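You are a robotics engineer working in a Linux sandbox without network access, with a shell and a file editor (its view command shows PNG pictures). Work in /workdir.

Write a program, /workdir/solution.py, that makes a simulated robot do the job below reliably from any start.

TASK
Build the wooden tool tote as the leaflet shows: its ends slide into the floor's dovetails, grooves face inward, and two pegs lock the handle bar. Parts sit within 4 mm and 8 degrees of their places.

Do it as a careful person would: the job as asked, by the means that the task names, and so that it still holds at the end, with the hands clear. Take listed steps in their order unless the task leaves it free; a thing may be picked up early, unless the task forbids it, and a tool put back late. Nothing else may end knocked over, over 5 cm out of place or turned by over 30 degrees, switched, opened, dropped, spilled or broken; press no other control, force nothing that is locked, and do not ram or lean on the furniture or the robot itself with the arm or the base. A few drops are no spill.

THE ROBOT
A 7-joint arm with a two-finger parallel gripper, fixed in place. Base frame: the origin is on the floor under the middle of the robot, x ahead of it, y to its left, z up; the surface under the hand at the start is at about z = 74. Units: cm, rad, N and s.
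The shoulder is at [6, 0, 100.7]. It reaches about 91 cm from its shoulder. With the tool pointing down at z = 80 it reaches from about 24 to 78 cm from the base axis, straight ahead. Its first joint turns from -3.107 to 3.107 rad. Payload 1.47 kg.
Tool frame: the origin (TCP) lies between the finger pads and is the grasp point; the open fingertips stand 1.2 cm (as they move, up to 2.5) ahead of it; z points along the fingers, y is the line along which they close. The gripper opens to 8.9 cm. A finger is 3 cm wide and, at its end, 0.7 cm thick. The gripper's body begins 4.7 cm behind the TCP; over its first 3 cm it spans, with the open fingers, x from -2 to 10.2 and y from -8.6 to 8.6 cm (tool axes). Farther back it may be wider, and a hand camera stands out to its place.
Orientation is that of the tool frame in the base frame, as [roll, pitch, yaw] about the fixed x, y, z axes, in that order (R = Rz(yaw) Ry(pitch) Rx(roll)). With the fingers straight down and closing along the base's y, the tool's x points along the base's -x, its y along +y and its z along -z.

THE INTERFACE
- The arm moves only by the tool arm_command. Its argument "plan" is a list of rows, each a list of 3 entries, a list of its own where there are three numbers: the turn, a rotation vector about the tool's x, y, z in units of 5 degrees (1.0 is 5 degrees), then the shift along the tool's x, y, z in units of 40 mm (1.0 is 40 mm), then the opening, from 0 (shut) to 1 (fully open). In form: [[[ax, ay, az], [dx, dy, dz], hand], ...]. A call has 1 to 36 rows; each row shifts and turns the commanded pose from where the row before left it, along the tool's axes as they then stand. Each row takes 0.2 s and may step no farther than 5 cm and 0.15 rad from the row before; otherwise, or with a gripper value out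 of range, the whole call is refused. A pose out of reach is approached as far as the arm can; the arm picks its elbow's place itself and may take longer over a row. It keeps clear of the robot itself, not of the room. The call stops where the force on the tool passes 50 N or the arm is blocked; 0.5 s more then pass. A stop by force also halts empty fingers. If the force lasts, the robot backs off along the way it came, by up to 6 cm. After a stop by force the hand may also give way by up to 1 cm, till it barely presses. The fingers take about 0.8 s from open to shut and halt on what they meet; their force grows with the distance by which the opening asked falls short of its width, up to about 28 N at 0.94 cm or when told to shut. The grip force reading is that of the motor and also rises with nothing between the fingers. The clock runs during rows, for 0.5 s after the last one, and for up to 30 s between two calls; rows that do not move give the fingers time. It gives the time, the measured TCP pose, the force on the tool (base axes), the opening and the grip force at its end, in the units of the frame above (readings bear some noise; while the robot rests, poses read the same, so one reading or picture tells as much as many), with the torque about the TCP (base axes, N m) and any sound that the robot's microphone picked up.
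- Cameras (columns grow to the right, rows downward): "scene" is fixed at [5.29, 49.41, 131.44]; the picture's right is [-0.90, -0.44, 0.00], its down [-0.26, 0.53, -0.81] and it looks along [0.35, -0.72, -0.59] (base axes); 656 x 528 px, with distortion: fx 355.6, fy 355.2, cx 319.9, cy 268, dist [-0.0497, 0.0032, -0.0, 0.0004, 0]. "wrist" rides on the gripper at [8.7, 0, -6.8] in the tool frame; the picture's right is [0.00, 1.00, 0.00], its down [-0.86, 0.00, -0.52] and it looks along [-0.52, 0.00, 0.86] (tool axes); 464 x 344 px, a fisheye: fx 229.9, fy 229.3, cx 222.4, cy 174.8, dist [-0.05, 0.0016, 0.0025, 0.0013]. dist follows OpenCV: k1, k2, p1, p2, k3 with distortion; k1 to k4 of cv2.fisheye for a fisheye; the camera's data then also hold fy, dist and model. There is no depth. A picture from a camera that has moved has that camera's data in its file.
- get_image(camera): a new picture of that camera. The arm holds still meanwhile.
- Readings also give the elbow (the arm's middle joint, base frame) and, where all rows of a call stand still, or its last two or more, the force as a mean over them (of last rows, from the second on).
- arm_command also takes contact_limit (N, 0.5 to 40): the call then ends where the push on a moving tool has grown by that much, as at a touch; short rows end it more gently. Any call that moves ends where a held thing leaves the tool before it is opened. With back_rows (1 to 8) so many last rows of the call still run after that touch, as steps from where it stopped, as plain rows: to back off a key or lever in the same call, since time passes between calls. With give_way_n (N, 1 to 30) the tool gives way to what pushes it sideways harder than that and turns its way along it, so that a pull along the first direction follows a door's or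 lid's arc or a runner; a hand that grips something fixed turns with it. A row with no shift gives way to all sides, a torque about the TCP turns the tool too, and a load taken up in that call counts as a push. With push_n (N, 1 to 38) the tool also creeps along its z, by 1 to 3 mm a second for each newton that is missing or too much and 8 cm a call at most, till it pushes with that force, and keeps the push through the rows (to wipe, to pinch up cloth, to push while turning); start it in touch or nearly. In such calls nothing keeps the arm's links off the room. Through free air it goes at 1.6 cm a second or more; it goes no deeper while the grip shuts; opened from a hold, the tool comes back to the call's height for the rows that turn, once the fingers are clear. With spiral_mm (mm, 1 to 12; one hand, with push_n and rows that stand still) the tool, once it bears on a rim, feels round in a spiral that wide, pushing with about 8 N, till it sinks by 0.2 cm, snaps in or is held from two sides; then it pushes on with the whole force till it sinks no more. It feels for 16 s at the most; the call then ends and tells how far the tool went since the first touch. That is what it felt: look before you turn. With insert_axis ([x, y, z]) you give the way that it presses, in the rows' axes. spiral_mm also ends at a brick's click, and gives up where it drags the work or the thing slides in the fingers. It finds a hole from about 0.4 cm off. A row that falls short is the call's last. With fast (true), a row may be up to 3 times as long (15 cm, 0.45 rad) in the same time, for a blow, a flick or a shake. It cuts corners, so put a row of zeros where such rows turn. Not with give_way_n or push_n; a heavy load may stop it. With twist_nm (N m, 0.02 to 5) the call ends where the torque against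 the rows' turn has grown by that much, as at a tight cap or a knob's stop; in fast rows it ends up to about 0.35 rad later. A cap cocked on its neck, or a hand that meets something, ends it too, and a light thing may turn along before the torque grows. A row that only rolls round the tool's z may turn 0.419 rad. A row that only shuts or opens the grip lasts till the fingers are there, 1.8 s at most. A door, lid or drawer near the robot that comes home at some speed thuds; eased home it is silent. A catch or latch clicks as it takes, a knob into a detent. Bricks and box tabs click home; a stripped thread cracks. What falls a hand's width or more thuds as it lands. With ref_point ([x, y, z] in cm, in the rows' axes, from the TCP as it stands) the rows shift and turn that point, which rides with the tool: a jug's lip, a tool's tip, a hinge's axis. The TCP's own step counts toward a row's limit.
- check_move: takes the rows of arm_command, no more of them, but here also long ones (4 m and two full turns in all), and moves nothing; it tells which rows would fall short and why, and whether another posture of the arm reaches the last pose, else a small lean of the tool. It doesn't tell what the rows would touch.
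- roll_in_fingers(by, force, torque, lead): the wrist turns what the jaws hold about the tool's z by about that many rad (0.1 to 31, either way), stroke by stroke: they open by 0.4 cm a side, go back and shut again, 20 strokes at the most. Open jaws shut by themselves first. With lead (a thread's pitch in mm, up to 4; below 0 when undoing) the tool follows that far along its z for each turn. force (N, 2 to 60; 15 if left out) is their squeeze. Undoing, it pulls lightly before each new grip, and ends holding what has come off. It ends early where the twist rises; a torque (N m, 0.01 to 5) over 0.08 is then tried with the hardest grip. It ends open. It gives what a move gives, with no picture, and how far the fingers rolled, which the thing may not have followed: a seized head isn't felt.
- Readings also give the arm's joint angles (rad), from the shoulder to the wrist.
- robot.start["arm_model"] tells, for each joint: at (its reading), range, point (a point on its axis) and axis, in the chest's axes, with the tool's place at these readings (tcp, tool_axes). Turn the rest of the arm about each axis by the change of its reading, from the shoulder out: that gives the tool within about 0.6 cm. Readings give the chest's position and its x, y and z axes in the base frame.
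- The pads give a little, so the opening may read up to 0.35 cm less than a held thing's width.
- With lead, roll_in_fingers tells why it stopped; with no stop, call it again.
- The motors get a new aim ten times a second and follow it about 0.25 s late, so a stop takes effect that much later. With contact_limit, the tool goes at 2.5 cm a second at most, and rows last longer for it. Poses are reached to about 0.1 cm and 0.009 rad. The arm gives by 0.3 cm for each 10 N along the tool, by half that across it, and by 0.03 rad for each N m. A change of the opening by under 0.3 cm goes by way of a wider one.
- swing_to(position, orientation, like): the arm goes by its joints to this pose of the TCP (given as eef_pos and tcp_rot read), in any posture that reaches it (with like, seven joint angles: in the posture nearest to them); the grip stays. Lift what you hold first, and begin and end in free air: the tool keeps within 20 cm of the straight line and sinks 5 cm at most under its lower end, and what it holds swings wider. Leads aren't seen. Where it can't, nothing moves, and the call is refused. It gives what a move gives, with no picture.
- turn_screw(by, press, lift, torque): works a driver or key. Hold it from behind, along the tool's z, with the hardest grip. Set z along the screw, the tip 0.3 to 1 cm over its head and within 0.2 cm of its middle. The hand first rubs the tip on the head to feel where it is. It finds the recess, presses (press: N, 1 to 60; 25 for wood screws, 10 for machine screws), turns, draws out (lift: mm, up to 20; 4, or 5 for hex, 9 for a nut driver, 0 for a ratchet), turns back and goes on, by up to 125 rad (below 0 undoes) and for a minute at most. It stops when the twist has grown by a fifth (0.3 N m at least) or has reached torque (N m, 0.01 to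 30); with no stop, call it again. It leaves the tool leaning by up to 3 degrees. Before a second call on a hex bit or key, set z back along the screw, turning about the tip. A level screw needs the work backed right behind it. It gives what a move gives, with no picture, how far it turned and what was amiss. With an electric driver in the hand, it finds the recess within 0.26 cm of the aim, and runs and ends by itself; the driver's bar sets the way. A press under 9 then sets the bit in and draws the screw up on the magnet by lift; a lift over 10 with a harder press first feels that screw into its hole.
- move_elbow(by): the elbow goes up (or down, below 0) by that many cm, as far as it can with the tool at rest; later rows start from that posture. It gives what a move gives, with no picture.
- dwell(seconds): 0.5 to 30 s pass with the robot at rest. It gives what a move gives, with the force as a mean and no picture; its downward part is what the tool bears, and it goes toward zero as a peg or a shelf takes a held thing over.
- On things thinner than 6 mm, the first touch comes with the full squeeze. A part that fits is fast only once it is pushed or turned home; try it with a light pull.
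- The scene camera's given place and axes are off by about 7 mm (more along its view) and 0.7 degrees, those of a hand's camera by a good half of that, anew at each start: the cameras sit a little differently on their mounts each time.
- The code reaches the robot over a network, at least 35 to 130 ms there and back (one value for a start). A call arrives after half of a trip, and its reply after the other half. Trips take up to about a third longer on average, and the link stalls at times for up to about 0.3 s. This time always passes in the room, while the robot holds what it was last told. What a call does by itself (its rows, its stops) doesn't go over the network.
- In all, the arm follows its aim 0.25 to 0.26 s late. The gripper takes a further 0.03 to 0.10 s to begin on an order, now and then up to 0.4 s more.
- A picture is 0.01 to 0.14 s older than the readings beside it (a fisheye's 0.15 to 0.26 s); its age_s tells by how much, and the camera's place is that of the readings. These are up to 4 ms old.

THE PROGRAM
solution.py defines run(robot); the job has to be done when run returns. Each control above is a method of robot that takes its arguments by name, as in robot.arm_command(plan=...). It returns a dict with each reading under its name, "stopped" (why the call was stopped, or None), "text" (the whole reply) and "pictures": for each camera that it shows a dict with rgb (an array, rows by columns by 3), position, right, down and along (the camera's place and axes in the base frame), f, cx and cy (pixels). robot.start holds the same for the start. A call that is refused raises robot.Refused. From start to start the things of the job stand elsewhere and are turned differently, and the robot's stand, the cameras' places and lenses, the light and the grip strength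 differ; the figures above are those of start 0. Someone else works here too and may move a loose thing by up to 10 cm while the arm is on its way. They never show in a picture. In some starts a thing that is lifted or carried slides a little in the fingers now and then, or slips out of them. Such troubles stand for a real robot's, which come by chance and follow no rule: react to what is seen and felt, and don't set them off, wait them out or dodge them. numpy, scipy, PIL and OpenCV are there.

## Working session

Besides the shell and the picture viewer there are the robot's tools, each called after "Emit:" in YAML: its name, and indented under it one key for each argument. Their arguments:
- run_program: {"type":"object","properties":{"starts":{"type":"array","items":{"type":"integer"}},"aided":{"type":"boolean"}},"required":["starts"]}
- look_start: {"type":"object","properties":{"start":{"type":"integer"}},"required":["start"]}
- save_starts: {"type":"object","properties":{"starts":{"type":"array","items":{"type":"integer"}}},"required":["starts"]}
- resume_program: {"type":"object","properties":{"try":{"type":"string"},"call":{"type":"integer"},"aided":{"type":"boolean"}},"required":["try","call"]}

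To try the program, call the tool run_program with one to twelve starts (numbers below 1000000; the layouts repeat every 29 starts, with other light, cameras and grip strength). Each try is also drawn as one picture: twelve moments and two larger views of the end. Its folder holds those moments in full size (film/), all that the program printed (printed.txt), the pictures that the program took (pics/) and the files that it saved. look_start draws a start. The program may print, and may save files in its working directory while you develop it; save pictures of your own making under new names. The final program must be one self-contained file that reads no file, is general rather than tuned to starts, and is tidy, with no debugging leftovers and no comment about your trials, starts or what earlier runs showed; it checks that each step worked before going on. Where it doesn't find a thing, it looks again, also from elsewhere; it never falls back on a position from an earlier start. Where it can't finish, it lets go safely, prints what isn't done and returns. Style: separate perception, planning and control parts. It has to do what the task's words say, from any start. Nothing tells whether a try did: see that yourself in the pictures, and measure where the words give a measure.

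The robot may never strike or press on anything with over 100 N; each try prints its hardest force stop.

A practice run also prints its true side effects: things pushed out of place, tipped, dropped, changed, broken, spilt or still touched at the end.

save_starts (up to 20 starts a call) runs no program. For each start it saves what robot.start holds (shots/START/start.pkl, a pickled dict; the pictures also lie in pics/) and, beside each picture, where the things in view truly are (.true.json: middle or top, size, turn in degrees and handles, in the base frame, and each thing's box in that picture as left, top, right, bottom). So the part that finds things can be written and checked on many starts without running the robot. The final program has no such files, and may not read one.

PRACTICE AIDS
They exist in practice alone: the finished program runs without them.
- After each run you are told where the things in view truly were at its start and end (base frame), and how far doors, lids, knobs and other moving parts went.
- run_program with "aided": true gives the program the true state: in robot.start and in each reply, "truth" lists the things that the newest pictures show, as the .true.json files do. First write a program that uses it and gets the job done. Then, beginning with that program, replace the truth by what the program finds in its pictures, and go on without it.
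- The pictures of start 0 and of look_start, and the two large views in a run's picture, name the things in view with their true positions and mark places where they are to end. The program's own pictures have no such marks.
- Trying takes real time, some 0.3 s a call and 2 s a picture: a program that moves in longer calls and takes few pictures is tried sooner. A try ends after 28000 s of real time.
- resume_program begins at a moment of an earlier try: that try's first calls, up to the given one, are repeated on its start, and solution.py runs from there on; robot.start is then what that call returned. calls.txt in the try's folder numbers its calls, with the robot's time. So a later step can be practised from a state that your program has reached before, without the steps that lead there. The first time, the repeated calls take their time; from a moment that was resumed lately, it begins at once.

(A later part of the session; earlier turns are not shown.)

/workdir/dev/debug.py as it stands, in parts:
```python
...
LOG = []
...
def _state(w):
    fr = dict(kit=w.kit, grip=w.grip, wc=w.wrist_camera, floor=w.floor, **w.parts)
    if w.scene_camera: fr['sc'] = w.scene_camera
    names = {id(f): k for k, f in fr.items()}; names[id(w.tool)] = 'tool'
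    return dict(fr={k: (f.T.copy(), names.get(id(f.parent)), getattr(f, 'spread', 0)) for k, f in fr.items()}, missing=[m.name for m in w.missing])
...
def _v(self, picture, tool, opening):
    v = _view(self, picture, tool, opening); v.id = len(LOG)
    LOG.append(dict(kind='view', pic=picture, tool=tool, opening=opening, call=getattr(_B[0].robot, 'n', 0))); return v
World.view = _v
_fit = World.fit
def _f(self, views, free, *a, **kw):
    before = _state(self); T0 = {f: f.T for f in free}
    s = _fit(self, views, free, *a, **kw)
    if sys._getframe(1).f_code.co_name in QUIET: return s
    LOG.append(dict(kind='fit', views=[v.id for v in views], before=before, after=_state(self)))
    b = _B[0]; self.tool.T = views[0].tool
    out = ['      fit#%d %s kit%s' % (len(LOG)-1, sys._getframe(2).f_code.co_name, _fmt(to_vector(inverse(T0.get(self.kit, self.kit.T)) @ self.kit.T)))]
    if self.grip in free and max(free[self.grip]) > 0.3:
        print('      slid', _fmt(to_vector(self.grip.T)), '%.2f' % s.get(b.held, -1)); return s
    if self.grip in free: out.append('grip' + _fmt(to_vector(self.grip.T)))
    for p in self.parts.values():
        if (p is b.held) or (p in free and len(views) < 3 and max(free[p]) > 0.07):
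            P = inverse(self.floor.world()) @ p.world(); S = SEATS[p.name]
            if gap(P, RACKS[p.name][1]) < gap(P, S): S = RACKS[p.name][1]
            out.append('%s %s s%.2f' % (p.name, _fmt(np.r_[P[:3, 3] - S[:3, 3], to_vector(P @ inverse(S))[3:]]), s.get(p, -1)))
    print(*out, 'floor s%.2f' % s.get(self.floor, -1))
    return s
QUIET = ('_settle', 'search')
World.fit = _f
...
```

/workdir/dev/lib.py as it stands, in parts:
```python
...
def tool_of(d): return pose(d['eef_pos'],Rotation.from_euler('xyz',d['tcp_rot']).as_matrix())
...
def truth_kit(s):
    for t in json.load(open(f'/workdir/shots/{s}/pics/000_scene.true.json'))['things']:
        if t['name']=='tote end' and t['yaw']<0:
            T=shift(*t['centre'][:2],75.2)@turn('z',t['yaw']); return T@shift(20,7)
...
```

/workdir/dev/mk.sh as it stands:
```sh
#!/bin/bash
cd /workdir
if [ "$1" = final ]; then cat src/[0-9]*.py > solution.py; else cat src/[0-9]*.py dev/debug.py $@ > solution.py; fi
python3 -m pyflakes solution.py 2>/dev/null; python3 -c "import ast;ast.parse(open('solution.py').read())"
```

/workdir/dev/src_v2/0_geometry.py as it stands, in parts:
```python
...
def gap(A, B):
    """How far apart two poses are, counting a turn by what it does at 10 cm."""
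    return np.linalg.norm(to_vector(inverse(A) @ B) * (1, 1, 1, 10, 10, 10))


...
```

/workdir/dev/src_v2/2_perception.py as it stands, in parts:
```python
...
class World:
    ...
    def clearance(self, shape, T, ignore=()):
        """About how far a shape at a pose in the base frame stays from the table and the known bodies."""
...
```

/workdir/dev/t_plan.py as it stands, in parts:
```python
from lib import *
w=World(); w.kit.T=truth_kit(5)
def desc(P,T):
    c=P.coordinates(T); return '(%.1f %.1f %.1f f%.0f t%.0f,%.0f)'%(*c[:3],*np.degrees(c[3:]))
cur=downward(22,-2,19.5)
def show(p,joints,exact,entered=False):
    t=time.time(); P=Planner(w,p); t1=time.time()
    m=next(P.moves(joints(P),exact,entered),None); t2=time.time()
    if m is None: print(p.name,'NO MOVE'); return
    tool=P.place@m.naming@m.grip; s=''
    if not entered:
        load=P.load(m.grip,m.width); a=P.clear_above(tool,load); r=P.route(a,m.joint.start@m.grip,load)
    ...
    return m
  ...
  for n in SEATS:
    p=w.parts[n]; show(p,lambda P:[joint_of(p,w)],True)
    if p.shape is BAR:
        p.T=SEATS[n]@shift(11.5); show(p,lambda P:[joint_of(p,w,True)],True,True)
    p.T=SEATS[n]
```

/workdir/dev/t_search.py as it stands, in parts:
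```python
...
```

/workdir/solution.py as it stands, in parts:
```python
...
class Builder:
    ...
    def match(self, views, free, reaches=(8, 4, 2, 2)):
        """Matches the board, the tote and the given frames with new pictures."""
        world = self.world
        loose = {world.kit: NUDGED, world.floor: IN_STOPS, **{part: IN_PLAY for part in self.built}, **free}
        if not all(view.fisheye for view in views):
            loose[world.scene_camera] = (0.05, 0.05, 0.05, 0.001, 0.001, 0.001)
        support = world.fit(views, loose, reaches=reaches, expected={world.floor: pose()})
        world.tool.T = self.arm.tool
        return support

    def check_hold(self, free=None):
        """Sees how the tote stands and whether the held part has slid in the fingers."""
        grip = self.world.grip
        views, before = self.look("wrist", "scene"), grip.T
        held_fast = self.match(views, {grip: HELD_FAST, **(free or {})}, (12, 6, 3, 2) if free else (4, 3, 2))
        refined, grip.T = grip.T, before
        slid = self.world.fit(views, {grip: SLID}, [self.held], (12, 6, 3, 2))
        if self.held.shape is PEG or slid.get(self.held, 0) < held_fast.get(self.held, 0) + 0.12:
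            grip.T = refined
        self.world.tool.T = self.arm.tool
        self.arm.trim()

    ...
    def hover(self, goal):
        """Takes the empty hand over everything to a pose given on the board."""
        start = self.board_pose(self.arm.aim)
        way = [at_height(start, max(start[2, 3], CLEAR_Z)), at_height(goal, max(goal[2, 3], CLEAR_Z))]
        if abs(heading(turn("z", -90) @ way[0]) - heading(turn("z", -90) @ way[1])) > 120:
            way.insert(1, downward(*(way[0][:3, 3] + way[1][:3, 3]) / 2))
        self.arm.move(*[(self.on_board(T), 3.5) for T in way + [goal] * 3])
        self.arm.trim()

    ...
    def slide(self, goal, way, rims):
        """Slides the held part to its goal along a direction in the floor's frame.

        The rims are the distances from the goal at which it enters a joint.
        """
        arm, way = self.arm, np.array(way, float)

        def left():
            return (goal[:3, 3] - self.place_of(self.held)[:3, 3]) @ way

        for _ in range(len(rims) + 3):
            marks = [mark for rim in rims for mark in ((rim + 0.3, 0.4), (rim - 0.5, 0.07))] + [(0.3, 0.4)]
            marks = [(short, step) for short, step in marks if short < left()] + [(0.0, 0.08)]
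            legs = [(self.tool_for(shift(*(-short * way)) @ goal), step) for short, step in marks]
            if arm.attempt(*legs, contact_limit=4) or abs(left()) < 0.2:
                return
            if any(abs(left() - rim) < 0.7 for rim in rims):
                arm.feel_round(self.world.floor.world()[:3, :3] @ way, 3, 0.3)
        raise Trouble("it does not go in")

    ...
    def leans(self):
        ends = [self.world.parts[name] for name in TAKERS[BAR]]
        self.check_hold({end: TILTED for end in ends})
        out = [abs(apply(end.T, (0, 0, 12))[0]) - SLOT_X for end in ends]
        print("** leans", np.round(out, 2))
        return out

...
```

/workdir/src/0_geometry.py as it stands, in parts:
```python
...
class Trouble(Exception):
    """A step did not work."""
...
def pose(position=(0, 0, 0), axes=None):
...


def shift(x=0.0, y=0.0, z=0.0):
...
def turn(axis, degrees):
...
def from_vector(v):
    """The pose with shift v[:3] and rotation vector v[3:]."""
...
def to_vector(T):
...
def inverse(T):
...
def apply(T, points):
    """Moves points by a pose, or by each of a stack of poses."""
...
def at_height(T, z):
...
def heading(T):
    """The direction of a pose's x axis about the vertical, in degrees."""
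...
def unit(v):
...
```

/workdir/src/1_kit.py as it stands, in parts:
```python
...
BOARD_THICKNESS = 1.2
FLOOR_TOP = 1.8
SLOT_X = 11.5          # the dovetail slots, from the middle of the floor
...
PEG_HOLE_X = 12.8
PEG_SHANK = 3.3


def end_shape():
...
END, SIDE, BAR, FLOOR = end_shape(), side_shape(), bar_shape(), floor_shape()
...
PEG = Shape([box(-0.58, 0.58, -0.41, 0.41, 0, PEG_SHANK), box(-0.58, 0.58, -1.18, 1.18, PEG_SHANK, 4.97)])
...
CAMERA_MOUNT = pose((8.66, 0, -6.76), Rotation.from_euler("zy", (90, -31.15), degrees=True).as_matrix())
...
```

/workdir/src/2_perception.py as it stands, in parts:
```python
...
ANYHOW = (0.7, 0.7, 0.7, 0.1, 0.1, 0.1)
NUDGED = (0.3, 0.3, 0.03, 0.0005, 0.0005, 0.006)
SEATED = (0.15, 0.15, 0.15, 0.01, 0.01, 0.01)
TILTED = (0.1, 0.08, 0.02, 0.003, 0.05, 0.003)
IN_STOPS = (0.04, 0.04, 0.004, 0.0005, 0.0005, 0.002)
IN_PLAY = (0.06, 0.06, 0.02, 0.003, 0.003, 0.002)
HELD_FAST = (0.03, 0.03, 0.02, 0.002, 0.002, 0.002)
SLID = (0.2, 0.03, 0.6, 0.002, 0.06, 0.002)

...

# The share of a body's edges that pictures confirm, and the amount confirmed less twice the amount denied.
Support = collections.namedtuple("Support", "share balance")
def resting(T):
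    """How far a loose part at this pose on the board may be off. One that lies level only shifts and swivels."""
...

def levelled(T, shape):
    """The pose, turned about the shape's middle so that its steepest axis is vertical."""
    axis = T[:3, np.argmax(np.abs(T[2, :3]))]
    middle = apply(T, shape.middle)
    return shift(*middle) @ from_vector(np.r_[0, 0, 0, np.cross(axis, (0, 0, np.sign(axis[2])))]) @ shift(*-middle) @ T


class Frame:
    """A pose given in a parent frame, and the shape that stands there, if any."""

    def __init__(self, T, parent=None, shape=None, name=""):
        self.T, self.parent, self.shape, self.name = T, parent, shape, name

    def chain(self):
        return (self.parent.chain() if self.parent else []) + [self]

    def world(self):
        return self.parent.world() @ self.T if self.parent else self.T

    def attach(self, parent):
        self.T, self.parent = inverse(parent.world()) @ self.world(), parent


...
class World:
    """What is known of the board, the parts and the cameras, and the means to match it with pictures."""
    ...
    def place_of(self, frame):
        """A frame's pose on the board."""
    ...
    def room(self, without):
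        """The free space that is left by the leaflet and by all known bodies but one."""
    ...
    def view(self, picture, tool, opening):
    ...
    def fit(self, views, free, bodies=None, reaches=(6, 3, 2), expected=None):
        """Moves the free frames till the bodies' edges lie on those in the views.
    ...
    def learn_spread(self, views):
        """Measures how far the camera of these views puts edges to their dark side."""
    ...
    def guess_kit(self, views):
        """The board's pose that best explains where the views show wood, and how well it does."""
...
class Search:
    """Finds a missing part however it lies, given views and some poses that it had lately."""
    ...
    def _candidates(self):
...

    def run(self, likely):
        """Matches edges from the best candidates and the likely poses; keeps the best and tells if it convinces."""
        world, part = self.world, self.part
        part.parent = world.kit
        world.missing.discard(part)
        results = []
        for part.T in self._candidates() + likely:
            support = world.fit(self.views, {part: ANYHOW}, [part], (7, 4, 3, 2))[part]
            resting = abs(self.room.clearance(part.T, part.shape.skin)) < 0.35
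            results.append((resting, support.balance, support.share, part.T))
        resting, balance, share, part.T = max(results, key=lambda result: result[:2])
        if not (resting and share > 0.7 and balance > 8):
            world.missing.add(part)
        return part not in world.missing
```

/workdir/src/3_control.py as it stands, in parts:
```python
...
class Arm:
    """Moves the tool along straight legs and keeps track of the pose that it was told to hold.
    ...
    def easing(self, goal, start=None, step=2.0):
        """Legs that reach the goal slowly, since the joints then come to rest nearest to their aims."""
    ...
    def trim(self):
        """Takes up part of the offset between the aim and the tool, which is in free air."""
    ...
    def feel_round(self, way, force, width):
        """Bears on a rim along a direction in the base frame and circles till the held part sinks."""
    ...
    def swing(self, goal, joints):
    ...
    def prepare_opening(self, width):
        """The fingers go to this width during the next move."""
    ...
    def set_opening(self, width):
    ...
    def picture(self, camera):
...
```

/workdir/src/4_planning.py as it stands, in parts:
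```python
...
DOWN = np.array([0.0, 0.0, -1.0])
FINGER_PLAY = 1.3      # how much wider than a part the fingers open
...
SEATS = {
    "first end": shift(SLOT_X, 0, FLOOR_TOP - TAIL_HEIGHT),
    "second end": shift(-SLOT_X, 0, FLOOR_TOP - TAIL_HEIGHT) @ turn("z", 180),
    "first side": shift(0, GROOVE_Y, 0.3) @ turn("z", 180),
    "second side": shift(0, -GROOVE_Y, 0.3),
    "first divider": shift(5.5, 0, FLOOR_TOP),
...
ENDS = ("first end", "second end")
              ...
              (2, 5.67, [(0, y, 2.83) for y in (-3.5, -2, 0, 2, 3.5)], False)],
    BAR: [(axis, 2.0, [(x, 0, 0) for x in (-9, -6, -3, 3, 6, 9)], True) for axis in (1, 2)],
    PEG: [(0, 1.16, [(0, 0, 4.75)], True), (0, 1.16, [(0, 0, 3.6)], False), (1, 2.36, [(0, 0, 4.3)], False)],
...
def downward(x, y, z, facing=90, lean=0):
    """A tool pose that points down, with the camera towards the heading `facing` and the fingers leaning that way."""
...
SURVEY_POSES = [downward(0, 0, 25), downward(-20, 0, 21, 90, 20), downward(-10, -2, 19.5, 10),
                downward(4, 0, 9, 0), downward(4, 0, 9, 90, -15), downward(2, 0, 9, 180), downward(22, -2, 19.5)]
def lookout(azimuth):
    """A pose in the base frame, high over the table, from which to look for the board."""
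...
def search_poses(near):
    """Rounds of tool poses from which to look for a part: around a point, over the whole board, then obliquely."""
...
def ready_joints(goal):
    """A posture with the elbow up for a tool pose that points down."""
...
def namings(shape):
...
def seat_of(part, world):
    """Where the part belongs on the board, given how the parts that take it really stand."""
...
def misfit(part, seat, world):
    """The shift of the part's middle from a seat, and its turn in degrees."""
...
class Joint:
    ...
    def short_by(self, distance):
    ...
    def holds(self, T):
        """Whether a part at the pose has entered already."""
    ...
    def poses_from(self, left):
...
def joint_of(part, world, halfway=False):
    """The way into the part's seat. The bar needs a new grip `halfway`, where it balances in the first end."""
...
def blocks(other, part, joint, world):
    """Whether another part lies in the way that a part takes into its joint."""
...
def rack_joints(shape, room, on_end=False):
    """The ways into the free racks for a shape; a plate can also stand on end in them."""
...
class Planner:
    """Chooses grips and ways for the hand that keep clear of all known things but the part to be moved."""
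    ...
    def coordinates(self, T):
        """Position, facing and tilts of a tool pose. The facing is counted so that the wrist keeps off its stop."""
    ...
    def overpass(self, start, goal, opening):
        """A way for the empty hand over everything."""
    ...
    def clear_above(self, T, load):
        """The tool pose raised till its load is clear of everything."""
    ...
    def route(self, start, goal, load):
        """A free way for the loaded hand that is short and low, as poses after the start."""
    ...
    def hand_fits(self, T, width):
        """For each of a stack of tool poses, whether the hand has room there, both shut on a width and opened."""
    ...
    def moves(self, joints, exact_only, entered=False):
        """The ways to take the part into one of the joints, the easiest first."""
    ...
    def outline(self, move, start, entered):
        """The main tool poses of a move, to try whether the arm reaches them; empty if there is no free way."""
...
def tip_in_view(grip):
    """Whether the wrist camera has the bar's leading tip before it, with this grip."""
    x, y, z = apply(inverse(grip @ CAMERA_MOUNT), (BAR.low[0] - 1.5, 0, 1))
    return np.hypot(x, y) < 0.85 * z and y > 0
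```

```bash
cd /workdir; python3 - <<'EOF'
p='src/2_perception.py'; s=open(p).read()
a=s.index('def levelled'); b=s.index('class Frame:')
s=s[:a]+'''def settled(T, shape):
    """The pose made level and set on the nearest level surface, if it nearly is so."""
    axis = T[:3, np.argmax(np.abs(T[2, :3]))]
    if abs(axis[2]) < 0.985:
        return T
    middle = shift(*apply(T, shape.middle))
    T = middle @ from_vector(np.r_[0, 0, 0, np.cross(axis, (0, 0, np.sign(axis[2])))]) @ inverse(middle) @ T
    rise = min(np.array(LEVELS) - apply(T, shape.corners)[:, 2].min(), key=abs)
    return shift(z=rise) @ T if abs(rise) < 0.3 else T


'''+s[b:]
a=s.index('    def run(self, likely)')
s=s[:a]+'''    def _tried(self, T, uncertainty):
        """Matches edges from a pose; returns whether the part then rests on something, its support and its pose."""
        part = self.part
        part.T = T
        support = self.world.fit(self.views, {part: uncertainty}, [part], (7, 4, 3, 2))[part]
        return abs(self.room.clearance(part.T, part.shape.skin)) < 0.35, support.balance, support.share, part.T

    def run(self, likely):
        """Tries the best candidates and the likely poses; keeps the best and tells whether it convinces."""
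        world, part = self.world, self.part
        part.parent = world.kit
        world.missing.discard(part)
        best = max((self._tried(T, ANYHOW) for T in self._candidates() + likely), key=lambda result: result[:2])
        level = settled(best[-1], part.shape)
        level = self._tried(level, resting(level))
        rests, balance, share, part.T = level if level[0] and level[1] > best[1] - 4 else best
        if not (rests and share > 0.7 and balance > 8):
            world.missing.add(part)
        return part not in world.missing
'''
open(p,'w').write(s)
p='src/1_kit.py'; s=open(p).read()
s=s.replace('''PEG_SHANK = 3.3
''','''PEG_SHANK = 3.3
LEVELS = (-BOARD_THICKNESS, 0.0, 0.4, 0.87, 1.2, FLOOR_TOP)    # table, board, peg block, slots, rests, floor
''')
open(p,'w').write(s)
EOF
cat > src/5_job.py <<'EOF'


# ======================================================================================
# The job
# ======================================================================================

class Lookout:
    """Takes the empty hand about and keeps the world's model true to the pictures."""

    def __init__(self, robot):
        self.arm, self.world = Arm(robot), World()
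        self.first_picture = robot.start["pictures"]["scene"]
        self.built = []
        self.trails = {}

    def on_board(self, T):
        return self.world.kit.T @ T

    def aim(self):
        """The pose that the tool was told to hold, on the board."""
        return inverse(self.world.kit.T) @ self.arm.aim

    def hover(self, goal):
        """Takes the empty hand over everything to a pose given on the board."""
        way = Planner(self.world).overpass(self.aim(), goal, round(self.arm.opening))
        self.arm.move(*[(self.on_board(T), 3.5) for T in way + [goal]])
        self.arm.trim()

    def look(self, *cameras):
        return [self.world.view(self.arm.picture(camera), self.arm.tool, self.arm.opening) for camera in cameras]

    def look_from(self, spots):
        """Wrist pictures from those of the tool poses that the arm reaches."""
        views = []
        for spot in spots:
            way = Planner(self.world).overpass(self.aim(), spot, round(self.arm.opening))
            if self.arm.reaches([self.on_board(T) for T in way + [spot]]):
                self.hover(spot)
                views += self.look("wrist")
        return views

    def match(self, views, free, reaches=(8, 4, 2, 2)):
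        """Matches the board, the tote and the given frames with new pictures."""
        world = self.world
        loose = {world.kit: NUDGED, world.floor: IN_STOPS, **{part: IN_PLAY for part in self.built}, **free}
        if not all(view.fisheye for view in views):
            loose[world.scene_camera] = STEADY
        support = world.fit(views, loose, reaches=reaches, expected={world.floor: pose()})
        world.tool.T = self.arm.tool
        return support

    def inspect(self, part, uncertainty, *cameras):
        """Sees exactly where a part is, from where the hand is."""
        if self.match(self.look("wrist", *cameras), {part: uncertainty})[part].share < 0.5:
            self.lose(part)
            raise Trouble("it is not where it should be")

    def lose(self, part, trail=None):
        self.trails[part] = trail or [self.world.place_of(part)]
        self.world.missing.add(part)
        if part in self.built:
            self.built.remove(part)

    def find_board(self):
        """Places the board roughly; where the pictures do not show it, looks from elsewhere."""
        world, arm = self.world, self.arm
        views = [world.view(self.first_picture, arm.tool, arm.opening)]
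        arm.move((at_height(arm.aim, max(arm.aim[2, 3], lookout(0)[2, 3] - 5)), 3))
        for azimuth in (20, -30, 70, None):
            score, world.kit.T = world.guess_kit(views)
            if score > 0.3:
                world.fit(views, {world.kit: (2, 2, 1, 0.001, 0.001, 0.04)}, reaches=(10, 6, 3))
                first = at_height(self.on_board(SURVEY_POSES[0]), arm.aim[2, 3])
                arm.swing(first, ready_joints(first))
                if self.survey():
                    return
            if azimuth is not None:
                arm.swing(lookout(azimuth), ready_joints(lookout(azimuth)))
                views = self.look("wrist", "scene")
        raise Trouble("the board is not to be seen")

    def survey(self):
        """Goes over the board to place it exactly and learn how the cameras sit; tells whether it is there."""
        world, arm = self.world, self.arm
        free = {world.kit: (2, 2, 1, 0.002, 0.002, 0.04), world.wrist_camera: (0.5, 0.5, 0.5, 0.01, 0.01, 0.01)}
        expected = {world.kit: shift(*world.kit.T[:3, 3]) @ turn("z", heading(world.kit.T)),
                    world.wrist_camera: CAMERA_MOUNT, world.floor: pose()}
        views = []
        for spot in SURVEY_POSES:
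            arm.move(*[(self.on_board(spot), 3.5)] * 3)
            views += self.look("wrist")
            support = world.fit(views, free, reaches=(14, 8, 4) if len(views) == 1 else (8, 4), expected=expected)
            if support[world.floor].share < 0.4:
                return False
            arm.prepare_opening(3)
        free.update({part: resting(part.T) for part in world.parts.values()})
        free[world.floor] = IN_STOPS
        for _ in range(2):
            support = world.fit(views, free, reaches=(3, 2), expected=expected)
            world.learn_spread(views)
        scene = self.look("scene")
        for reaches in ((10, 6, 3, 2), (2,)):
            world.fit(scene, {world.scene_camera: (1, 1, 1, 0.015, 0.015, 0.015)}, reaches=reaches)
            world.learn_spread(scene)
        self.account_for_parts(views, support)
        return True

    def account_for_parts(self, views, support):
        """Searches the views for the parts that are missing or that they deny."""
        world = self.world
        for part in world.parts.values():
            if support[part].share < 0.6 and support[part].balance < -10:
                self.lose(part)
        for part in world.parts.values():
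            if part in world.missing:
                racks = [joint.goal for joint in rack_joints(part.shape, world.room(part))]
                Search(world, part, views, self.trails[part]).run([self.trails[part][-1], seat_of(part, world)] + racks)

    def take_stock(self, wanted):
        """Looks over the board, from ever more places, till the wanted part is accounted for."""
        world, views = self.world, []
        near = self.trails[wanted][-1] if wanted in world.missing else world.place_of(wanted)
        for spots in search_poses(apply(near, wanted.shape.middle)):
            views += self.look_from(spots)
            if not views:
                continue
            loose = {part: resting(world.place_of(part)) for part in world.parts.values()
                     if part not in self.built and part not in world.missing}
            support = self.match(views, loose)
            if support[world.fittings].share < 0.4:
                world.kit.T = world.guess_kit(views)[1]
                support = self.match(views, {world.kit: (2, 2, 0.1, 0.002, 0.002, 0.04), **loose}, (14, 8, 4, 2))
            self.account_for_parts(views, support)
            if wanted not in world.missing:
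                return
        raise Trouble("it is not to be found")


class Builder(Lookout):
    """Moves the parts into their joints, checks each and tries again where a step fails."""
    ROUNDS = 8

    def __init__(self, robot):
        super().__init__(robot)
        self.held = None

    # ---- holding

    def grip(self):
        """The tool's pose in the held part's frame."""
        return inverse(self.world.grip.T @ self.held.T)

    def held_pose(self):
        return inverse(self.world.kit.T) @ self.arm.tool @ inverse(self.grip())

    def tool_for(self, T):
        """The tool's pose that puts the held part at a pose given on the board."""
        return self.on_board(T) @ self.grip()

    def feel_to(self, T, step, force):
        return self.arm.attempt((self.tool_for(T), step), contact_limit=force)

    def check_hold(self, free=None):
        """Sees how the tote stands and whether the held part has slid in the fingers."""
        grip, part = self.world.grip, self.held
        views, before = self.look("wrist", "scene"), grip.T
        held_fast = self.match(views, {grip: HELD_FAST, **(free or {})}, (12, 6, 3, 2) if free else (4, 3, 2))
        refined, grip.T = grip.T, before
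        slid = self.world.fit(views, {grip: SLID}, [part], (12, 6, 3, 2))
        if part.shape is PEG or slid[part].share < held_fast[part].share + 0.12:
            grip.T = refined
        self.world.tool.T = self.arm.tool
        self.arm.trim()

    def pick(self, part, move):
        world, arm = self.world, self.arm
        part.T = part.T @ move.naming
        arm.prepare_opening(move.width + FINGER_PLAY)
        self.hover(shift(*move.run_up) @ world.place_of(part) @ move.grip)
        self.inspect(part, resting(world.place_of(part)))
        outside, near, goal = (self.on_board(shift(*back) @ world.place_of(part) @ move.grip)
                               for back in (move.run_up, 0.4 * unit(move.run_up), (0, 0, 0)))
        arm.attempt((outside, 1), (near, 0.5), (goal, 0.1), contact_limit=5)
        if gap(arm.tool, goal) > 0.5 or not arm.grip(move.width):
            arm.set_opening(move.width + FINGER_PLAY)
            arm.move((outside, 0.8))
            raise Trouble("the fingers did not get hold of it")
        off = to_vector(inverse(arm.tool) @ goal) * (1, 0, 1, 0, 1, 0)
        world.grip.T, part.T, part.parent = from_vector(off), inverse(move.grip), world.grip
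        world.tool.T, self.held = arm.tool, part

    def carry(self, planner, joint):
        """Lifts the held part clear and takes it to the start of a joint."""
        arm = self.arm
        load = planner.load(self.grip(), round(arm.opening, 1))
        top = planner.clear_above(self.aim(), load)
        way = [top] + planner.route(top, joint.start @ self.grip(), load)
        arm.move((shift(z=0.4) @ arm.aim, 0.2), (self.on_board(top), 0.5), contact_limit=8)
        way = [self.on_board(T) for T in way if gap(T, joint.start @ self.grip()) > 0.01]
        arm.move(*[(T, 2.5) for T in way], *arm.easing(self.tool_for(joint.start), way[-1]))

    def let_go(self):
        """Opens the fingers a little and takes them off the part."""
        world, arm, part = self.world, self.arm, self.held
        grip, width = self.grip(), round(arm.opening, 1)
        part.T, part.parent, self.held = self.held_pose(), world.kit, None
        run_up = Planner(world, part).run_up(part.T, grip, width)
        away = self.on_board(shift(*(-5 * DOWN if run_up is None else run_up)) @ self.aim())
        arm.prepare_opening(width + FINGER_PLAY)
        arm.move((arm.aim, 1), *[(away, 1.2)] * 3)

    def put_away(self):
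        """Frees the hand after a step has failed."""
        world, arm, part = self.world, self.arm, self.held
        if arm.opening < 0.3:
            self.lose(part, [inverse(world.kit.T) @ T @ inverse(self.grip()) for T in arm.trail])
            part.T, part.parent, self.held = self.trails[part][-1], world.kit, None
            return
        planner = Planner(world, part)
        joints = [joint for joint in rack_joints(part.shape, planner.room)
                  if planner.hand_fits(joint.poses_from(joint.rims[0]) @ self.grip(), round(arm.opening, 1)).all()]
        try:
            if not joints:
                raise Trouble("no rack can take it")
            joint = min(joints, key=lambda joint: gap(self.tool_for(joint.goal), arm.aim))
            self.carry(planner, joint)
            self.slide(joint)
        except Trouble:
            if arm.opening < 0.3:
                raise
            arm.attempt((shift(z=-apply(self.held_pose(), part.shape.corners)[:, 2].min()) @ arm.aim, 0.4), contact_limit=3)
        self.let_go()

    # ---- joining

    def slide(self, joint, short=0.0, force=4.0):
        """Slides the held part along a joint till it is so far short of the goal, feeling round where it catches."""
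        arm, least_left, stalls = self.arm, np.inf, 0
        marks = [mark for rim in joint.rims for mark in ((rim + 0.3, 0.4), (rim - 0.5, 0.07))] + [(short + 0.3, 0.3)]
        while stalls < 3:
            left = joint.left(self.held_pose())
            legs = [(self.tool_for(joint.short_by(distance)), step) for distance, step in marks if short < distance < left]
            if arm.attempt(*legs, (self.tool_for(joint.short_by(short)), 0.08), contact_limit=force):
                return
            left = joint.left(self.held_pose())
            if abs(left - short) < 0.25:
                return
            stalls, least_left = (0 if left < least_left - 0.5 else stalls + 1), min(left, least_left)
            if any(abs(left - rim) < 0.7 for rim in joint.rims):
                arm.feel_round(self.world.kit.T[:3, :3] @ joint.way, 3, 0.3)
            else:
                self.feel_to(shift(z=0.05 * (-1) ** stalls) @ joint.short_by(left + 0.3 * np.sign(left - short)), 0.1, 10)
                force += 2
        raise Trouble("it does not go in")

    def fit_end(self, part):
        self.check_hold()
        joint = joint_of(part, self.world)
        left = joint.left(self.held_pose())
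        self.arm.attempt(*self.arm.easing(self.tool_for(joint.short_by(left)), step=0.5), contact_limit=4)
        if left > 1:
            self.slide(joint, 0.4, 5)
            self.match(self.look("wrist"), {self.world.grip: (0.1, 0.03, 0.05, 0.002, 0.005, 0.002)})
            self.arm.trim()
        self.feel_to(joint_of(part, self.world).goal, 0.05, 8)

    def fit_from_above(self, part):
        joint = joint_of(part, self.world)
        for rim, short in zip(joint.rims, [rim + 0.8 for rim in joint.rims[1:]] + [0]):
            if joint.left(self.held_pose()) > rim:
                self.check_hold()
                joint = joint_of(part, self.world)
                self.arm.attempt(*self.arm.easing(self.tool_for(joint.short_by(rim + 0.7)), step=0.4), contact_limit=4)
            if joint.left(self.held_pose()) > short:
                self.slide(joint, short)

    def wiggle(self, joint, start, end, rows, sway, heave):
        """Moves the bar along and sways it, so that an end that it has tilted can fall back upright."""
        k = np.arange(1, rows + 1)
        fade = np.minimum((rows - k) / 8, 1)
        path = np.c_[np.interp(k, (0, rows - 8), (start, end)), sway * fade * np.sin(k * np.pi / 4),
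                     heave * fade * np.sin(k * np.pi / 14)]
        return self.arm.attempt(*[(self.tool_for(joint.goal @ shift(*p)), 1) for p in path], contact_limit=6)

    def leans(self):
        """How far each end's window stands outside its place."""
        ends = [self.world.parts[name] for name in ENDS]
        self.check_hold({end: TILTED for end in ends})
        out = np.array([abs(apply(end.T, (0, 0, 12))[0]) - SLOT_X for end in ends])
        print("** leans", np.round(out, 2))
        return out

    def fit_bar(self, part, halfway):
        joint = joint_of(part, self.world, halfway)
        rim = joint.rims[-1]
        if joint.left(self.held_pose()) > rim - 0.5:
            self.arm.move(*self.arm.easing(self.tool_for(joint.short_by(rim + 0.8)), step=0.5), contact_limit=6)
            for sway in (0.25, 0.35, 0.45):
                before = self.leans()
                joint = joint_of(part, self.world, halfway)
                self.feel_to(joint.short_by(rim - 0.1), 0.1, 4)
                if self.wiggle(joint, rim - 0.1, rim - 1.0, 36, sway, sway / 2) and self.leans()[1] < before[1] + 0.35:
                    break
                self.feel_to(joint.short_by(rim + 0.8), 0.1, 8)
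            else:
                raise Trouble("it does not go into the window")
        left = joint.left(self.held_pose())
        if halfway:
            self.arm.move(*self.arm.easing(self.tool_for(joint.short_by(0.5)), step=0.5), contact_limit=6)
        else:
            self.wiggle(joint, left, 0, 36 * (1 + (left > 1.5)), 0.15, 0.05)
        self.leans()
        self.feel_to(shift(z=-0.12) @ joint_of(part, self.world, halfway).goal, 0.05, 6)

    # ---- deciding

    def choose(self, planner, joints, exact_only, entered=False):
        """The easiest move into one of the joints that the arm reaches, or None."""
        for move in itertools.islice(planner.moves(joints, exact_only, entered), 25):
            way = planner.outline(move, self.aim(), entered)
            if way and self.arm.reaches([self.on_board(T) for T in way]):
                return move
        return None

    def stow(self, part):
        """Stands a part in a rack, out of the way and ready for a good grip."""
        planner = Planner(self.world, part)
        for on_end in (False, True):
            move = self.choose(planner, rack_joints(part.shape, planner.room, on_end), exact_only=False)
            if move:
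                self.pick(part, move)
                self.carry(planner, move.joint)
                self.check_hold()
                self.slide(move.joint)
                self.let_go()
                part.T = settled(part.T, part.shape)
                self.inspect(part, resting(part.T))
                return
        raise Trouble(f"there is no way to grip the {part.name}")

    def advance(self, part):
        """Makes the next move that brings a part nearer to its seat."""
        world = self.world
        planner, joint = Planner(world, part), joint_of(part, world)
        inside = [joint.left(T) for T in (planner.place @ naming for naming in namings(part.shape)) if joint.holds(T)]
        entered = bool(inside)
        halfway = part.shape is BAR and not (entered and inside[0] < SLOT_X + 1.5)
        joint = joint_of(part, world, halfway)
        for other in world.parts.values():
            if other not in (part, *self.built, *world.missing) and not entered and blocks(other, part, joint, world):
                return self.stow(other)
        move = self.choose(planner, [joint], True, entered)
        if not move:
            return self.stow(part)
        self.pick(part, move)
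        retreat = self.held_pose() if entered else joint.start
        if not entered:
            self.carry(planner, joint)
        try:
            if part.shape is BAR:
                self.fit_bar(part, halfway)
            else:
                self.fit_end(part) if part.shape is END else self.fit_from_above(part)
        except Slipped:
            raise
        except Trouble:
            legs = [(self.tool_for(T), 0.3) for T in ([retreat] if entered else [joint.mouth, retreat])]
            if not self.arm.attempt(*legs, contact_limit=12) or entered:
                self.let_go()
            raise
        self.let_go()
        if part.shape is PEG:
            part.T = seat_of(part, world)
        self.inspect(part, SEATED, "scene")

    def is_home(self, part, slack):
        """Whether a part sits in its seat; one that slides in sideways may be so far short of it or beyond."""
        off, angle = misfit(part, seat_of(part, self.world), self.world)
        way = joint_of(part, self.world).way
        along = abs(off @ way) < slack if part.shape in (END, BAR) else off[2] < 0.25
        return part not in self.world.missing and along and np.linalg.norm(np.cross(off, way)) < 0.45 and angle < 4

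    def install(self, part):
        unsure = part in self.world.missing
        for attempt in range(self.ROUNDS):
            try:
                if self.held:
                    self.put_away()
                if unsure:
                    self.take_stock(part)
                    unsure = False
                if not self.is_home(part, 0.15 + 0.03 * attempt):
                    self.advance(part)
                if self.is_home(part, 0.15 + 0.03 * attempt):
                    part.attach(self.world.floor)
                    self.built.append(part)
                    return
            except Trouble as trouble:
                print(f"Trouble with the {part.name}: {trouble}.")
                unsure = True
        raise Trouble(f"the {part.name} is not in its place")

    def build(self):
        self.find_board()
        for name in SEATS:
            self.install(self.world.parts[name])
        self.hover(downward(0, 0, 27))


def run(robot):
    Builder(robot).build()
EOF
python3 - <<'EOF'
p='/workdir/src/2_perception.py'; s=open(p).read()
s=s.replace('''SLID = (''','''STEADY = (0.05, 0.05, 0.05, 0.001, 0.001, 0.001)
SLID = (''')
open(p,'w').write(s)
p='/workdir/dev/debug.py'; s=open(p).read()
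s=s.replace("'%.2f' % s.get(b.held, -1)); return s","'%.2f' % s[b.held].share); return s")
s=s.replace("if self.grip in free and max(free[self.grip]) > 0.3:","if self.grip in free and max(free[self.grip]) > 0.3 and b.held:")
s=s.replace("s.get(p, -1)))","s[p].share) + ' b%.0f' % s[p].balance)")
s=s.replace("'floor s%.2f' % s.get(self.floor, -1))","'floor s%.2f fit s%.2f' % (s[self.floor].share, s[self.fittings].share), *['LOW %s %.2f %.0f' % (p.name, *s[p]) for p in self.parts.values() if s[p].share < 0.6 and s[p].balance < -5])")
s=s.replace("QUIET = ('_settle', 'search')","QUIET = ('_tried',)")
s+='''
_srun = Search.run
def _s(self, likely):
    t = time.process_time(); before = _state(self.world); ok = _srun(self, likely); p = self.part
    LOG.append(dict(kind='fit', views=[v.id for v in self.views], before=before, after=_state(self.world), trail=self.trail, likely=likely, part=p.name))
    sup = _fit(self.world, self.views, {self.world.grip: HELD_FAST}, [p], (2,))[p]
    print('** search#%d' % (len(LOG) - 1), p.name, ok, 'mid', apply(p.T, p.shape.middle), 'up', p.T[2, :3], 'head %.0f s%.2f b%.0f  %.0fs' % (heading(p.T), *sup, time.process_time() - t))
    return ok
Search.run = _s
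_choose = Builder.choose
def _c(self, planner, joints, exact_only, entered=False):
    t = time.process_time(); n = self.robot.n; m = _choose(self, planner, joints, exact_only, entered)
    def d(T): c = planner.coordinates(T); return '(%.1f %.1f %.1f f%.0f t%.0f,%.0f)' % (*c[:3], *np.degrees(c[3:]))
    print('** choose', planner.part.name, 'exact' if exact_only else 'stow', 'entered' if entered else '', m and 'w%.1f %s -> %s' % (m.width, d(planner.place @ m.naming @ m.grip), d(m.joint.goal @ m.grip)), 'checks %d %.1fs' % (self.robot.n - n, time.process_time() - t))
    return m
Builder.choose = _c
'''
open(p,'w').write(s)
EOF
sed -i 's/\^--|/^--|^Trouble|Error|/' dev/lg.sh; dev/mk.sh; cd dev; python3 t_plan.py | grep -A1 bar; python3 t_coarse.py | awk '{print $2}' | sort -n | tr '\n' ' '; python3 t_search.py 10
```

```text
handle bar NO MOVE
handle bar w 2.0 pick (14.8 0.0 14.0 f0 t0,15) run [ 0. -0.  4.] goal (14.8 0.0 14.1 f0 t0,15) | 0.0 0.3 0.0 
      
0.76 0.78 0.78 0.78 0.78 0.8 0.81 0.81 0.81 0.81 0.81 0.82 0.82 0.82 0.83 0.83 0.83 0.83 0.83 0.84 0.84 0.84 0.84 0.85 0.85 0.85 0.85 0.86 0.87 first peg True [ 46.366 -21.862  77.806] [0.012 0.002 1.   ] -86 0.93 42 1.1 11.4 [0.175] 0.026469832
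first divider True [52.427 17.395 78.014] [-0.002  0.001 -1.   ] 90 0.96 173 1.0 8.8 [0.426] -0.08330474
first side True [ 41.119 -12.299  80.688] [ 0.    -0.001  1.   ] 90 0.93 228 1.0 8.6 [0.306] 0.011268176
handle bar True [45.006 -0.041 78.014] [ 0.002 -0.019 -1.   ] -90 0.90 215 1.1 10.2 [0.204] -0.09033252
first end True [35.183  9.268 76.886] [-0.985  0.175 -0.001] 2 0.95 341 0.9 9.3 [0.603] 0.025448635
```

```bash
cd /workdir/dev; python3 - <<'EOF'
s=open('t_plan.py').read()
s=s.replace("show(p,lambda P:[joint_of(p,w)],True)","show(p,lambda P:[joint_of(p,w,p.shape is BAR)],True)").replace("[joint_of(p,w,True)],True,True","[joint_of(p,w)],True,True")
open('t_plan.py','w').write(s)
EOF
python3 t_plan.py | cut -c1-200
```

```text
first end w 1.2 pick (-20.0 -7.0 11.6 f90 t0,0) run [-0. -0.  7.] goal (11.5 0.0 12.6 f90 t0,0) | 0.0 0.1 0.1 
      lift 3.8 (-16.0 -7.0 15.4 f90 t-0,0) (-16.0 -7.0 14.5 f90 t-0,0) (11.5 -10.7 14.5 f90 t-0,0)
second end w 1.2 pick (-26.8 -7.0 11.6 f90 t0,-0) run [-0. -0.  7.] goal (-11.5 0.0 12.6 f90 t-0,-0) | 0.0 0.1 0.1 
      lift 3.8 (-11.5 -10.7 15.4 f90 t-0,-0) (-11.5 -10.7 14.5 f90 t-0,-0)
first side w 1.0 pick (29.0 -6.3 6.7 f-0 t-0,0) run [0. 0. 5.] goal (2.0 5.6 7.1 f0 t0,0) | 0.0 0.1 0.4 
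      lift 3.3 (29.0 -6.3 15.0 f-0 t-0,0) (29.0 7.0 15.0 f-0 t-0,0) (8.0 7.0 15.0 f0 t-0,0) (8.0 7.0 17.5 f0 t-0,0) (2.0 5.6 17.5 f0 t-0,0)
second side w 1.0 pick (29.0 -12.5 6.7 f0 t-0,-0) run [-0.  0.  5.] goal (2.0 -5.6 7.1 f0 t-0,-0) | 0.0 0.1 0.1 
      lift 3.3 (8.0 -11.5 10.0 f0 t-0,-0) (8.0 -11.5 17.5 f0 t-0,-0) (2.0 -5.6 17.5 f0 t-0,-0)
first divider w 0.8 pick (-22.5 5.4 5.7 f90 t0,-30) run [-0. -0.  5.] goal (5.5 -3.1 7.6 f90 t0,-30) | 0.0 0.2 0.5 
      lift 3.0 (-22.5 5.4 13.7 f90 t-0,-30) (-22.5 11.5 13.7 f90 t-0,-30) (-8.0 11.5 13.7 f90 t-0,-30) (-8.0 11.5 14.5 f90 t-0,-30) (5.5 -3.1 14.5 f90 t-0,-30)
second divider w 0.8 pick (-30.0 8.5 5.9 f90 t0,0) run [-0. -0.  4.] goal (0.0 0.0 7.8 f90 t-0,0) | 0.0 0.1 0.7 
      lift 2.8 (-30.0 8.5 16.6 f90 t-0,0) (-8.0 11.5 16.6 f90 t-0,0) (-8.0 11.5 14.7 f90 t-0,0) (0.0 0.0 14.7 f90 t-0,0)
third divider w 0.8 pick (-33.5 -10.1 5.7 f90 t0,-30) run [-0. -0.  5.] goal (-5.5 -3.1 7.6 f90 t0,-30) | 0.0 0.2 0.9 
      lift 3.0 (-33.5 -10.1 10.2 f90 t-0,-30) (-16.0 -7.0 10.2 f90 t-0,-30) (-16.0 -7.0 22.5 f90 t-0,-30) (-5.5 -3.1 22.5 f90 t-0,-30) (-5.5 -3.1 14.5 f90 t-0,-30)
handle bar w 2.0 pick (3.3 11.8 4.5 f0 t0,15) run [ 0. -0.  3.] goal (14.8 -0.0 15.1 f0 t0,15) | 0.0 0.5 0.2 
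      lift 1.2 (32.0 11.5 5.7 f-0 t-0,15) (32.0 11.5 15.1 f-0 t-0,15) (32.5 -0.0 15.1 f0 t-0,15)
handle bar w 2.0 pick (8.8 -0.0 14.0 f0 t0,15) run [ 0. -0.  4.] goal (-2.7 -0.0 14.1 f0 t0,15) | 0.0 0.3 0.0 
      
first peg w 1.16 pick (25.0 6.0 6.5 f90 t0,0) run [-0. -0.  3.] goal (12.8 0.0 18.1 f90 t0,0) | 0.0 0.1 0.1 
      lift 3.5 (16.0 7.0 10.0 f90 t-0,0) (16.0 7.0 21.3 f90 t-0,0) (14.4 0.0 21.3 f90 t-0,0)
second peg w 1.16 pick (31.0 6.0 6.5 f90 t0,0) run [-0. -0.  3.] goal (-12.8 -0.0 18.1 f90 t0,0) | 0.0 0.0 0.2 
      lift 3.5 (31.0 11.5 10.0 f90 t-0,0) (-16.0 11.5 10.0 f90 t-0,0) (-16.0 11.5 21.3 f90 t-0,0) (-14.4 -0.0 21.3 f90 t-0,0)
```

```bash
cd /workdir; sed -i 's/return np.hypot(x, y) < 0.85 \* z and y > 0/return np.hypot(x, y) < 0.85 * z and y < 0/' src/4_planning.py; dev/mk.sh; cd dev; python3 t_plan.py | grep -A1 bar
```

```text
handle bar w 2.0 pick (3.0 11.8 4.2 f0 t-0,-0) run [-0.  0.  3.] goal (14.5 -0.0 14.9 f0 t-0,-0) | 0.0 0.5 0.2 
      lift 1.2 (32.0 11.5 5.5 f-0 t-0,-0) (32.0 11.5 14.9 f-0 t-0,-0) (32.2 -0.0 14.9 f0 t-0,-0)
handle bar w 2.0 pick (2.5 -0.0 14.0 f180 t-0,0) run [-0. -0.  4.] goal (-9.0 -0.0 14.2 f180 t-0,0) | 0.0 0.3 0.0 
      
```

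```bash
cd /workdir; sed -i 's/for x in (-9, -6, -3, 3, 6, 9)\]/for x in (-8, -6, -3, 3, 6, 8)]/' src/4_planning.py; dev/mk.sh; cd dev; python3 t_plan.py | grep bar
```

```text
handle bar w 2.0 pick (3.0 11.8 4.2 f0 t-0,-0) run [-0.  0.  3.] goal (14.5 -0.0 14.9 f0 t-0,-0) | 0.0 0.5 0.2 
handle bar w 2.0 pick (3.5 -0.0 14.0 f180 t-0,0) run [-0. -0.  4.] goal (-8.0 -0.0 14.2 f180 t-0,0) | 0.0 0.3 0.0 
```

Emit:
run_program:
  starts: [8,9]

```text
start 8: the program ran to its end; ended at 0 s after 0 calls; force stops 0; side effects: none; picture: runs/016_start8/film.png
truly, at the start (base frame, cm): tote end middle [37.5, 30.0, 82.4], turned -90.0 degrees; tote side middle [32.0, -17.0, 78.8], turned -90.0 degrees; oak peg middle [50.5, -15.0, 78.1], turned -90.0 degrees; tote end middle [37.5, 36.8, 82.4], turned 90.0 degrees; tote side middle [38.2, -17.0, 78.8], turned 90.0 degrees; oak peg middle [50.5, -21.0, 78.1], turned -90.0 degrees; tote divider middle [37.5, 43.5, 78.0], turned -90.0 degrees; tote divider middle [53.0, 32.5, 78.0], turned -90.0 degrees; tote divider middle [53.0, 40.0, 78.0], turned -90.0 degrees; oak handle bar middle [56.3, 10.0, 77.4], turned -90.0 degrees; tote floor middle [44.5, 10.0, 76.1], turned -90.0 degrees; tote board middle [44.5, 10.0, 75.8], turned -90.0 degrees; tote leaflet middle [75.1, 4.2, 87.3], turned -90.0 degrees
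truly, at the end (base frame, cm): tote end middle [37.5, 30.0, 82.4], turned -90.0 degrees; tote side middle [32.0, -17.0, 78.8], turned -90.0 degrees; oak peg middle [50.5, -15.0, 78.1], turned -90.0 degrees; tote end middle [37.5, 36.8, 82.4], turned 90.0 degrees; tote side middle [38.2, -17.0, 78.8], turned 90.0 degrees; oak peg middle [50.5, -21.0, 78.1], turned -90.0 degrees; tote divider middle [37.5, 43.5, 78.0], turned -90.0 degrees; tote divider middle [53.0, 32.5, 78.0], turned -90.0 degrees; tote divider middle [53.0, 40.0, 78.0], turned -90.0 degrees; oak handle bar middle [56.3, 10.0, 77.4], turned -90.0 degrees; tote floor middle [44.5, 10.0, 76.1], turned -90.0 degrees; tote board middle [44.5, 10.0, 75.8], turned -90.0 degrees; tote leaflet middle [75.1, 4.2, 87.3], turned -90.0 degrees
AttributeError: 'Builder' object has no attribute 'robot'
kit [ 0.   0.  75.2] 0.0 mount [  0.00   0.00   0.00 |   0    0    0] spread 0.0 0.0 cpu 0.03474624999999998

start 9: the program ran to its end; ended at 0 s after 0 calls; force stops 0; side effects: none; picture: runs/016_start9/film.png
truly, at the start (base frame, cm): tote end middle [15.9, 51.3, 82.4], turned -45.0 degrees; tote side middle [45.3, 14.1, 78.8], turned -45.0 degrees; oak peg middle [56.9, 28.6, 78.1], turned -45.0 degrees; tote end middle [11.1, 56.1, 82.4], turned 135.0 degrees; tote side middle [49.6, 18.5, 78.8], turned 135.0 degrees; oak peg middle [61.2, 24.4, 78.1], turned -45.0 degrees; tote divider middle [6.4, 60.8, 78.0], turned -45.0 degrees; tote divider middle [25.1, 64.0, 78.0], turned -45.0 degrees; tote divider middle [19.8, 69.3, 78.0], turned -45.0 degrees; oak handle bar middle [43.3, 50.4, 77.4], turned -45.0 degrees
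truly, at the end (base frame, cm): tote end middle [15.9, 51.3, 82.4], turned -45.0 degrees; tote side middle [45.3, 14.1, 78.8], turned -45.0 degrees; oak peg middle [56.9, 28.6, 78.1], turned -45.0 degrees; tote end middle [11.1, 56.1, 82.4], turned 135.0 degrees; tote side middle [49.6, 18.5, 78.8], turned 135.0 degrees; oak peg middle [61.2, 24.4, 78.1], turned -45.0 degrees; tote divider middle [6.4, 60.8, 78.0], turned -45.0 degrees; tote divider middle [25.1, 64.0, 78.0], turned -45.0 degrees; tote divider middle [19.8, 69.3, 78.0], turned -45.0 degrees; oak handle bar middle [43.3, 50.4, 77.4], turned -45.0 degrees
AttributeError: 'Builder' object has no attribute 'robot'
kit [ 0.   0.  75.2] 0.0 mount [  0.00   0.00   0.00 |   0    0    0] spread 0.0 0.0 cpu 0.030970400000000065
```

```bash
cd /workdir; sed -i "s/getattr(_B\[0\].robot, 'n', 0)/getattr(_B[0].arm.robot, 'n', 0)/; s/self.robot.n/self.arm.robot.n/g" dev/debug.py; dev/mk.sh
cat > dev/t_mock.py <<'EOF'
from lib import *
import sys
d=pickle.load(open('/workdir/shots/5/start.pkl','rb'))
class Mock:
    Refused=KeyError
    def __init__(s): s.start=d; s.T=tool_of(d); s.w=8.9; s.t=0; s.n=0; s.width=1; s.hook=lambda s,kw:None
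    def r(s,stop=None): s.n+=1; return dict(eef_pos=s.T[:3,3],tcp_rot=Rotation.from_matrix(s.T[:3,:3]).as_euler('xyz'),width=s.w,stopped=stop,text='every row is in reach',pictures={'wrist':d['pictures']['wrist'],'scene':d['pictures']['scene']})
    def arm_command(s,plan,**kw):
        assert 1<=len(plan)<=36
        stop=s.hook(s,kw)
        if stop=='stop': return s.r('touch')
        for a,b,h in plan:
            assert np.linalg.norm(a)*np.radians(5)<=.15 and np.linalg.norm(b)*4<=5
            s.T=s.T@from_vector(np.r_[np.array(b)*4,np.array(a)*np.radians(5)]); s.w=h*8.92 if h>0 else s.width; s.t+=.2
        s.t+=.5; return s.r()
    def check_move(s,plan): assert len(plan)<=36; return s.r()
    def dwell(s,seconds): s.t+=seconds; return s.r()
    def get_image(s,camera): s.t+=.2; return s.r()
    def swing_to(s,position,orientation,like): s.T=pose(position,Rotation.from_euler('xyz',orientation).as_matrix()); return s.r()
def builder():
    R=Mock(); B=Builder(R)
    World.fit=lambda self,*a,**k: collections.defaultdict(lambda:Support(.9,50))
    World.learn_spread=lambda *a:None; World.guess_kit=lambda s,v:(.8,truth_kit(5))
    g=B.arm.grip
    def grip(w): R.width=w; return g(w)
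    B.arm.grip=grip
    ch=B.choose
    def choose(planner,joints,exact_only,entered=False):
        t=time.time(); m=ch(planner,joints,exact_only,entered)
        def dd(T): c = planner.coordinates(T); return '(%.1f %.1f %.1f f%.0f t%.0f,%.0f)' % (*c[:3], *np.degrees(c[3:]))
        print('%.0f'%R.t,planner.part.name,'exact' if exact_only else 'stow','entered' if entered else '', m and 'w%.1f %s -> %s' % (m.width, dd(planner.place @ m.naming @ m.grip), dd(m.joint.goal @ m.grip)),'%.1fs'%(time.time()-t)); return m
    B.choose=choose
    return R,B
if __name__=='__main__':
    R,B=builder(); B.build(); print(R.t,R.n)
EOF
cd dev; python3 t_mock.py
```

```text
21 first end exact  w1.2 (-20.0 -7.0 11.6 f90 t0,0) -> (11.5 0.0 12.6 f90 t0,0) 0.2s
57 second end exact  w1.2 (-26.8 -7.0 11.6 f90 t0,-0) -> (-11.5 0.0 12.6 f90 t-0,-0) 0.2s
91 first side exact  w1.0 (29.0 -6.3 6.7 f-0 t-0,0) -> (2.0 5.6 7.1 f-0 t0,0) 0.6s
127 second side exact  w1.0 (29.0 -12.5 6.7 f0 t-0,-0) -> (2.0 -5.6 7.1 f-0 t-0,-0) 0.2s
161 first divider exact  w0.8 (-22.5 5.4 5.7 f90 t0,-30) -> (5.5 -3.1 7.6 f90 t0,-30) 0.7s
191 second divider exact  w0.8 (-30.0 8.5 5.9 f90 t0,0) -> (-0.0 -0.0 7.8 f90 t0,0) 0.9s
219 third divider exact  w0.8 (-33.5 -10.1 5.7 f90 t0,-30) -> (-5.5 -3.1 7.6 f90 t0,-30) 1.1s
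249 handle bar exact  w2.0 (3.0 11.8 4.4 f0 t-0,-0) -> (14.5 -0.0 15.1 f-0 t-0,-0) 0.7s
** leans [-0. -0.]
** leans [-0. -0.]
** leans [-0. -0.]
293 handle bar exact entered w2.0 (3.5 0.0 14.0 f180 t0,0) -> (-8.0 0.0 14.2 f180 t-0,0) 0.3s
** leans [-0. -0.]
** leans [-0. -0.]
** leans [-0. -0.]
338 first peg exact  w1.2 (25.0 6.0 6.5 f90 t0,0) -> (12.8 -0.0 18.1 f90 t0,0) 0.2s
364 second peg exact  w1.2 (31.0 6.0 6.5 f90 t0,0) -> (-12.8 0.0 18.1 f90 t0,0) 0.3s
394.19999999998805 201
```

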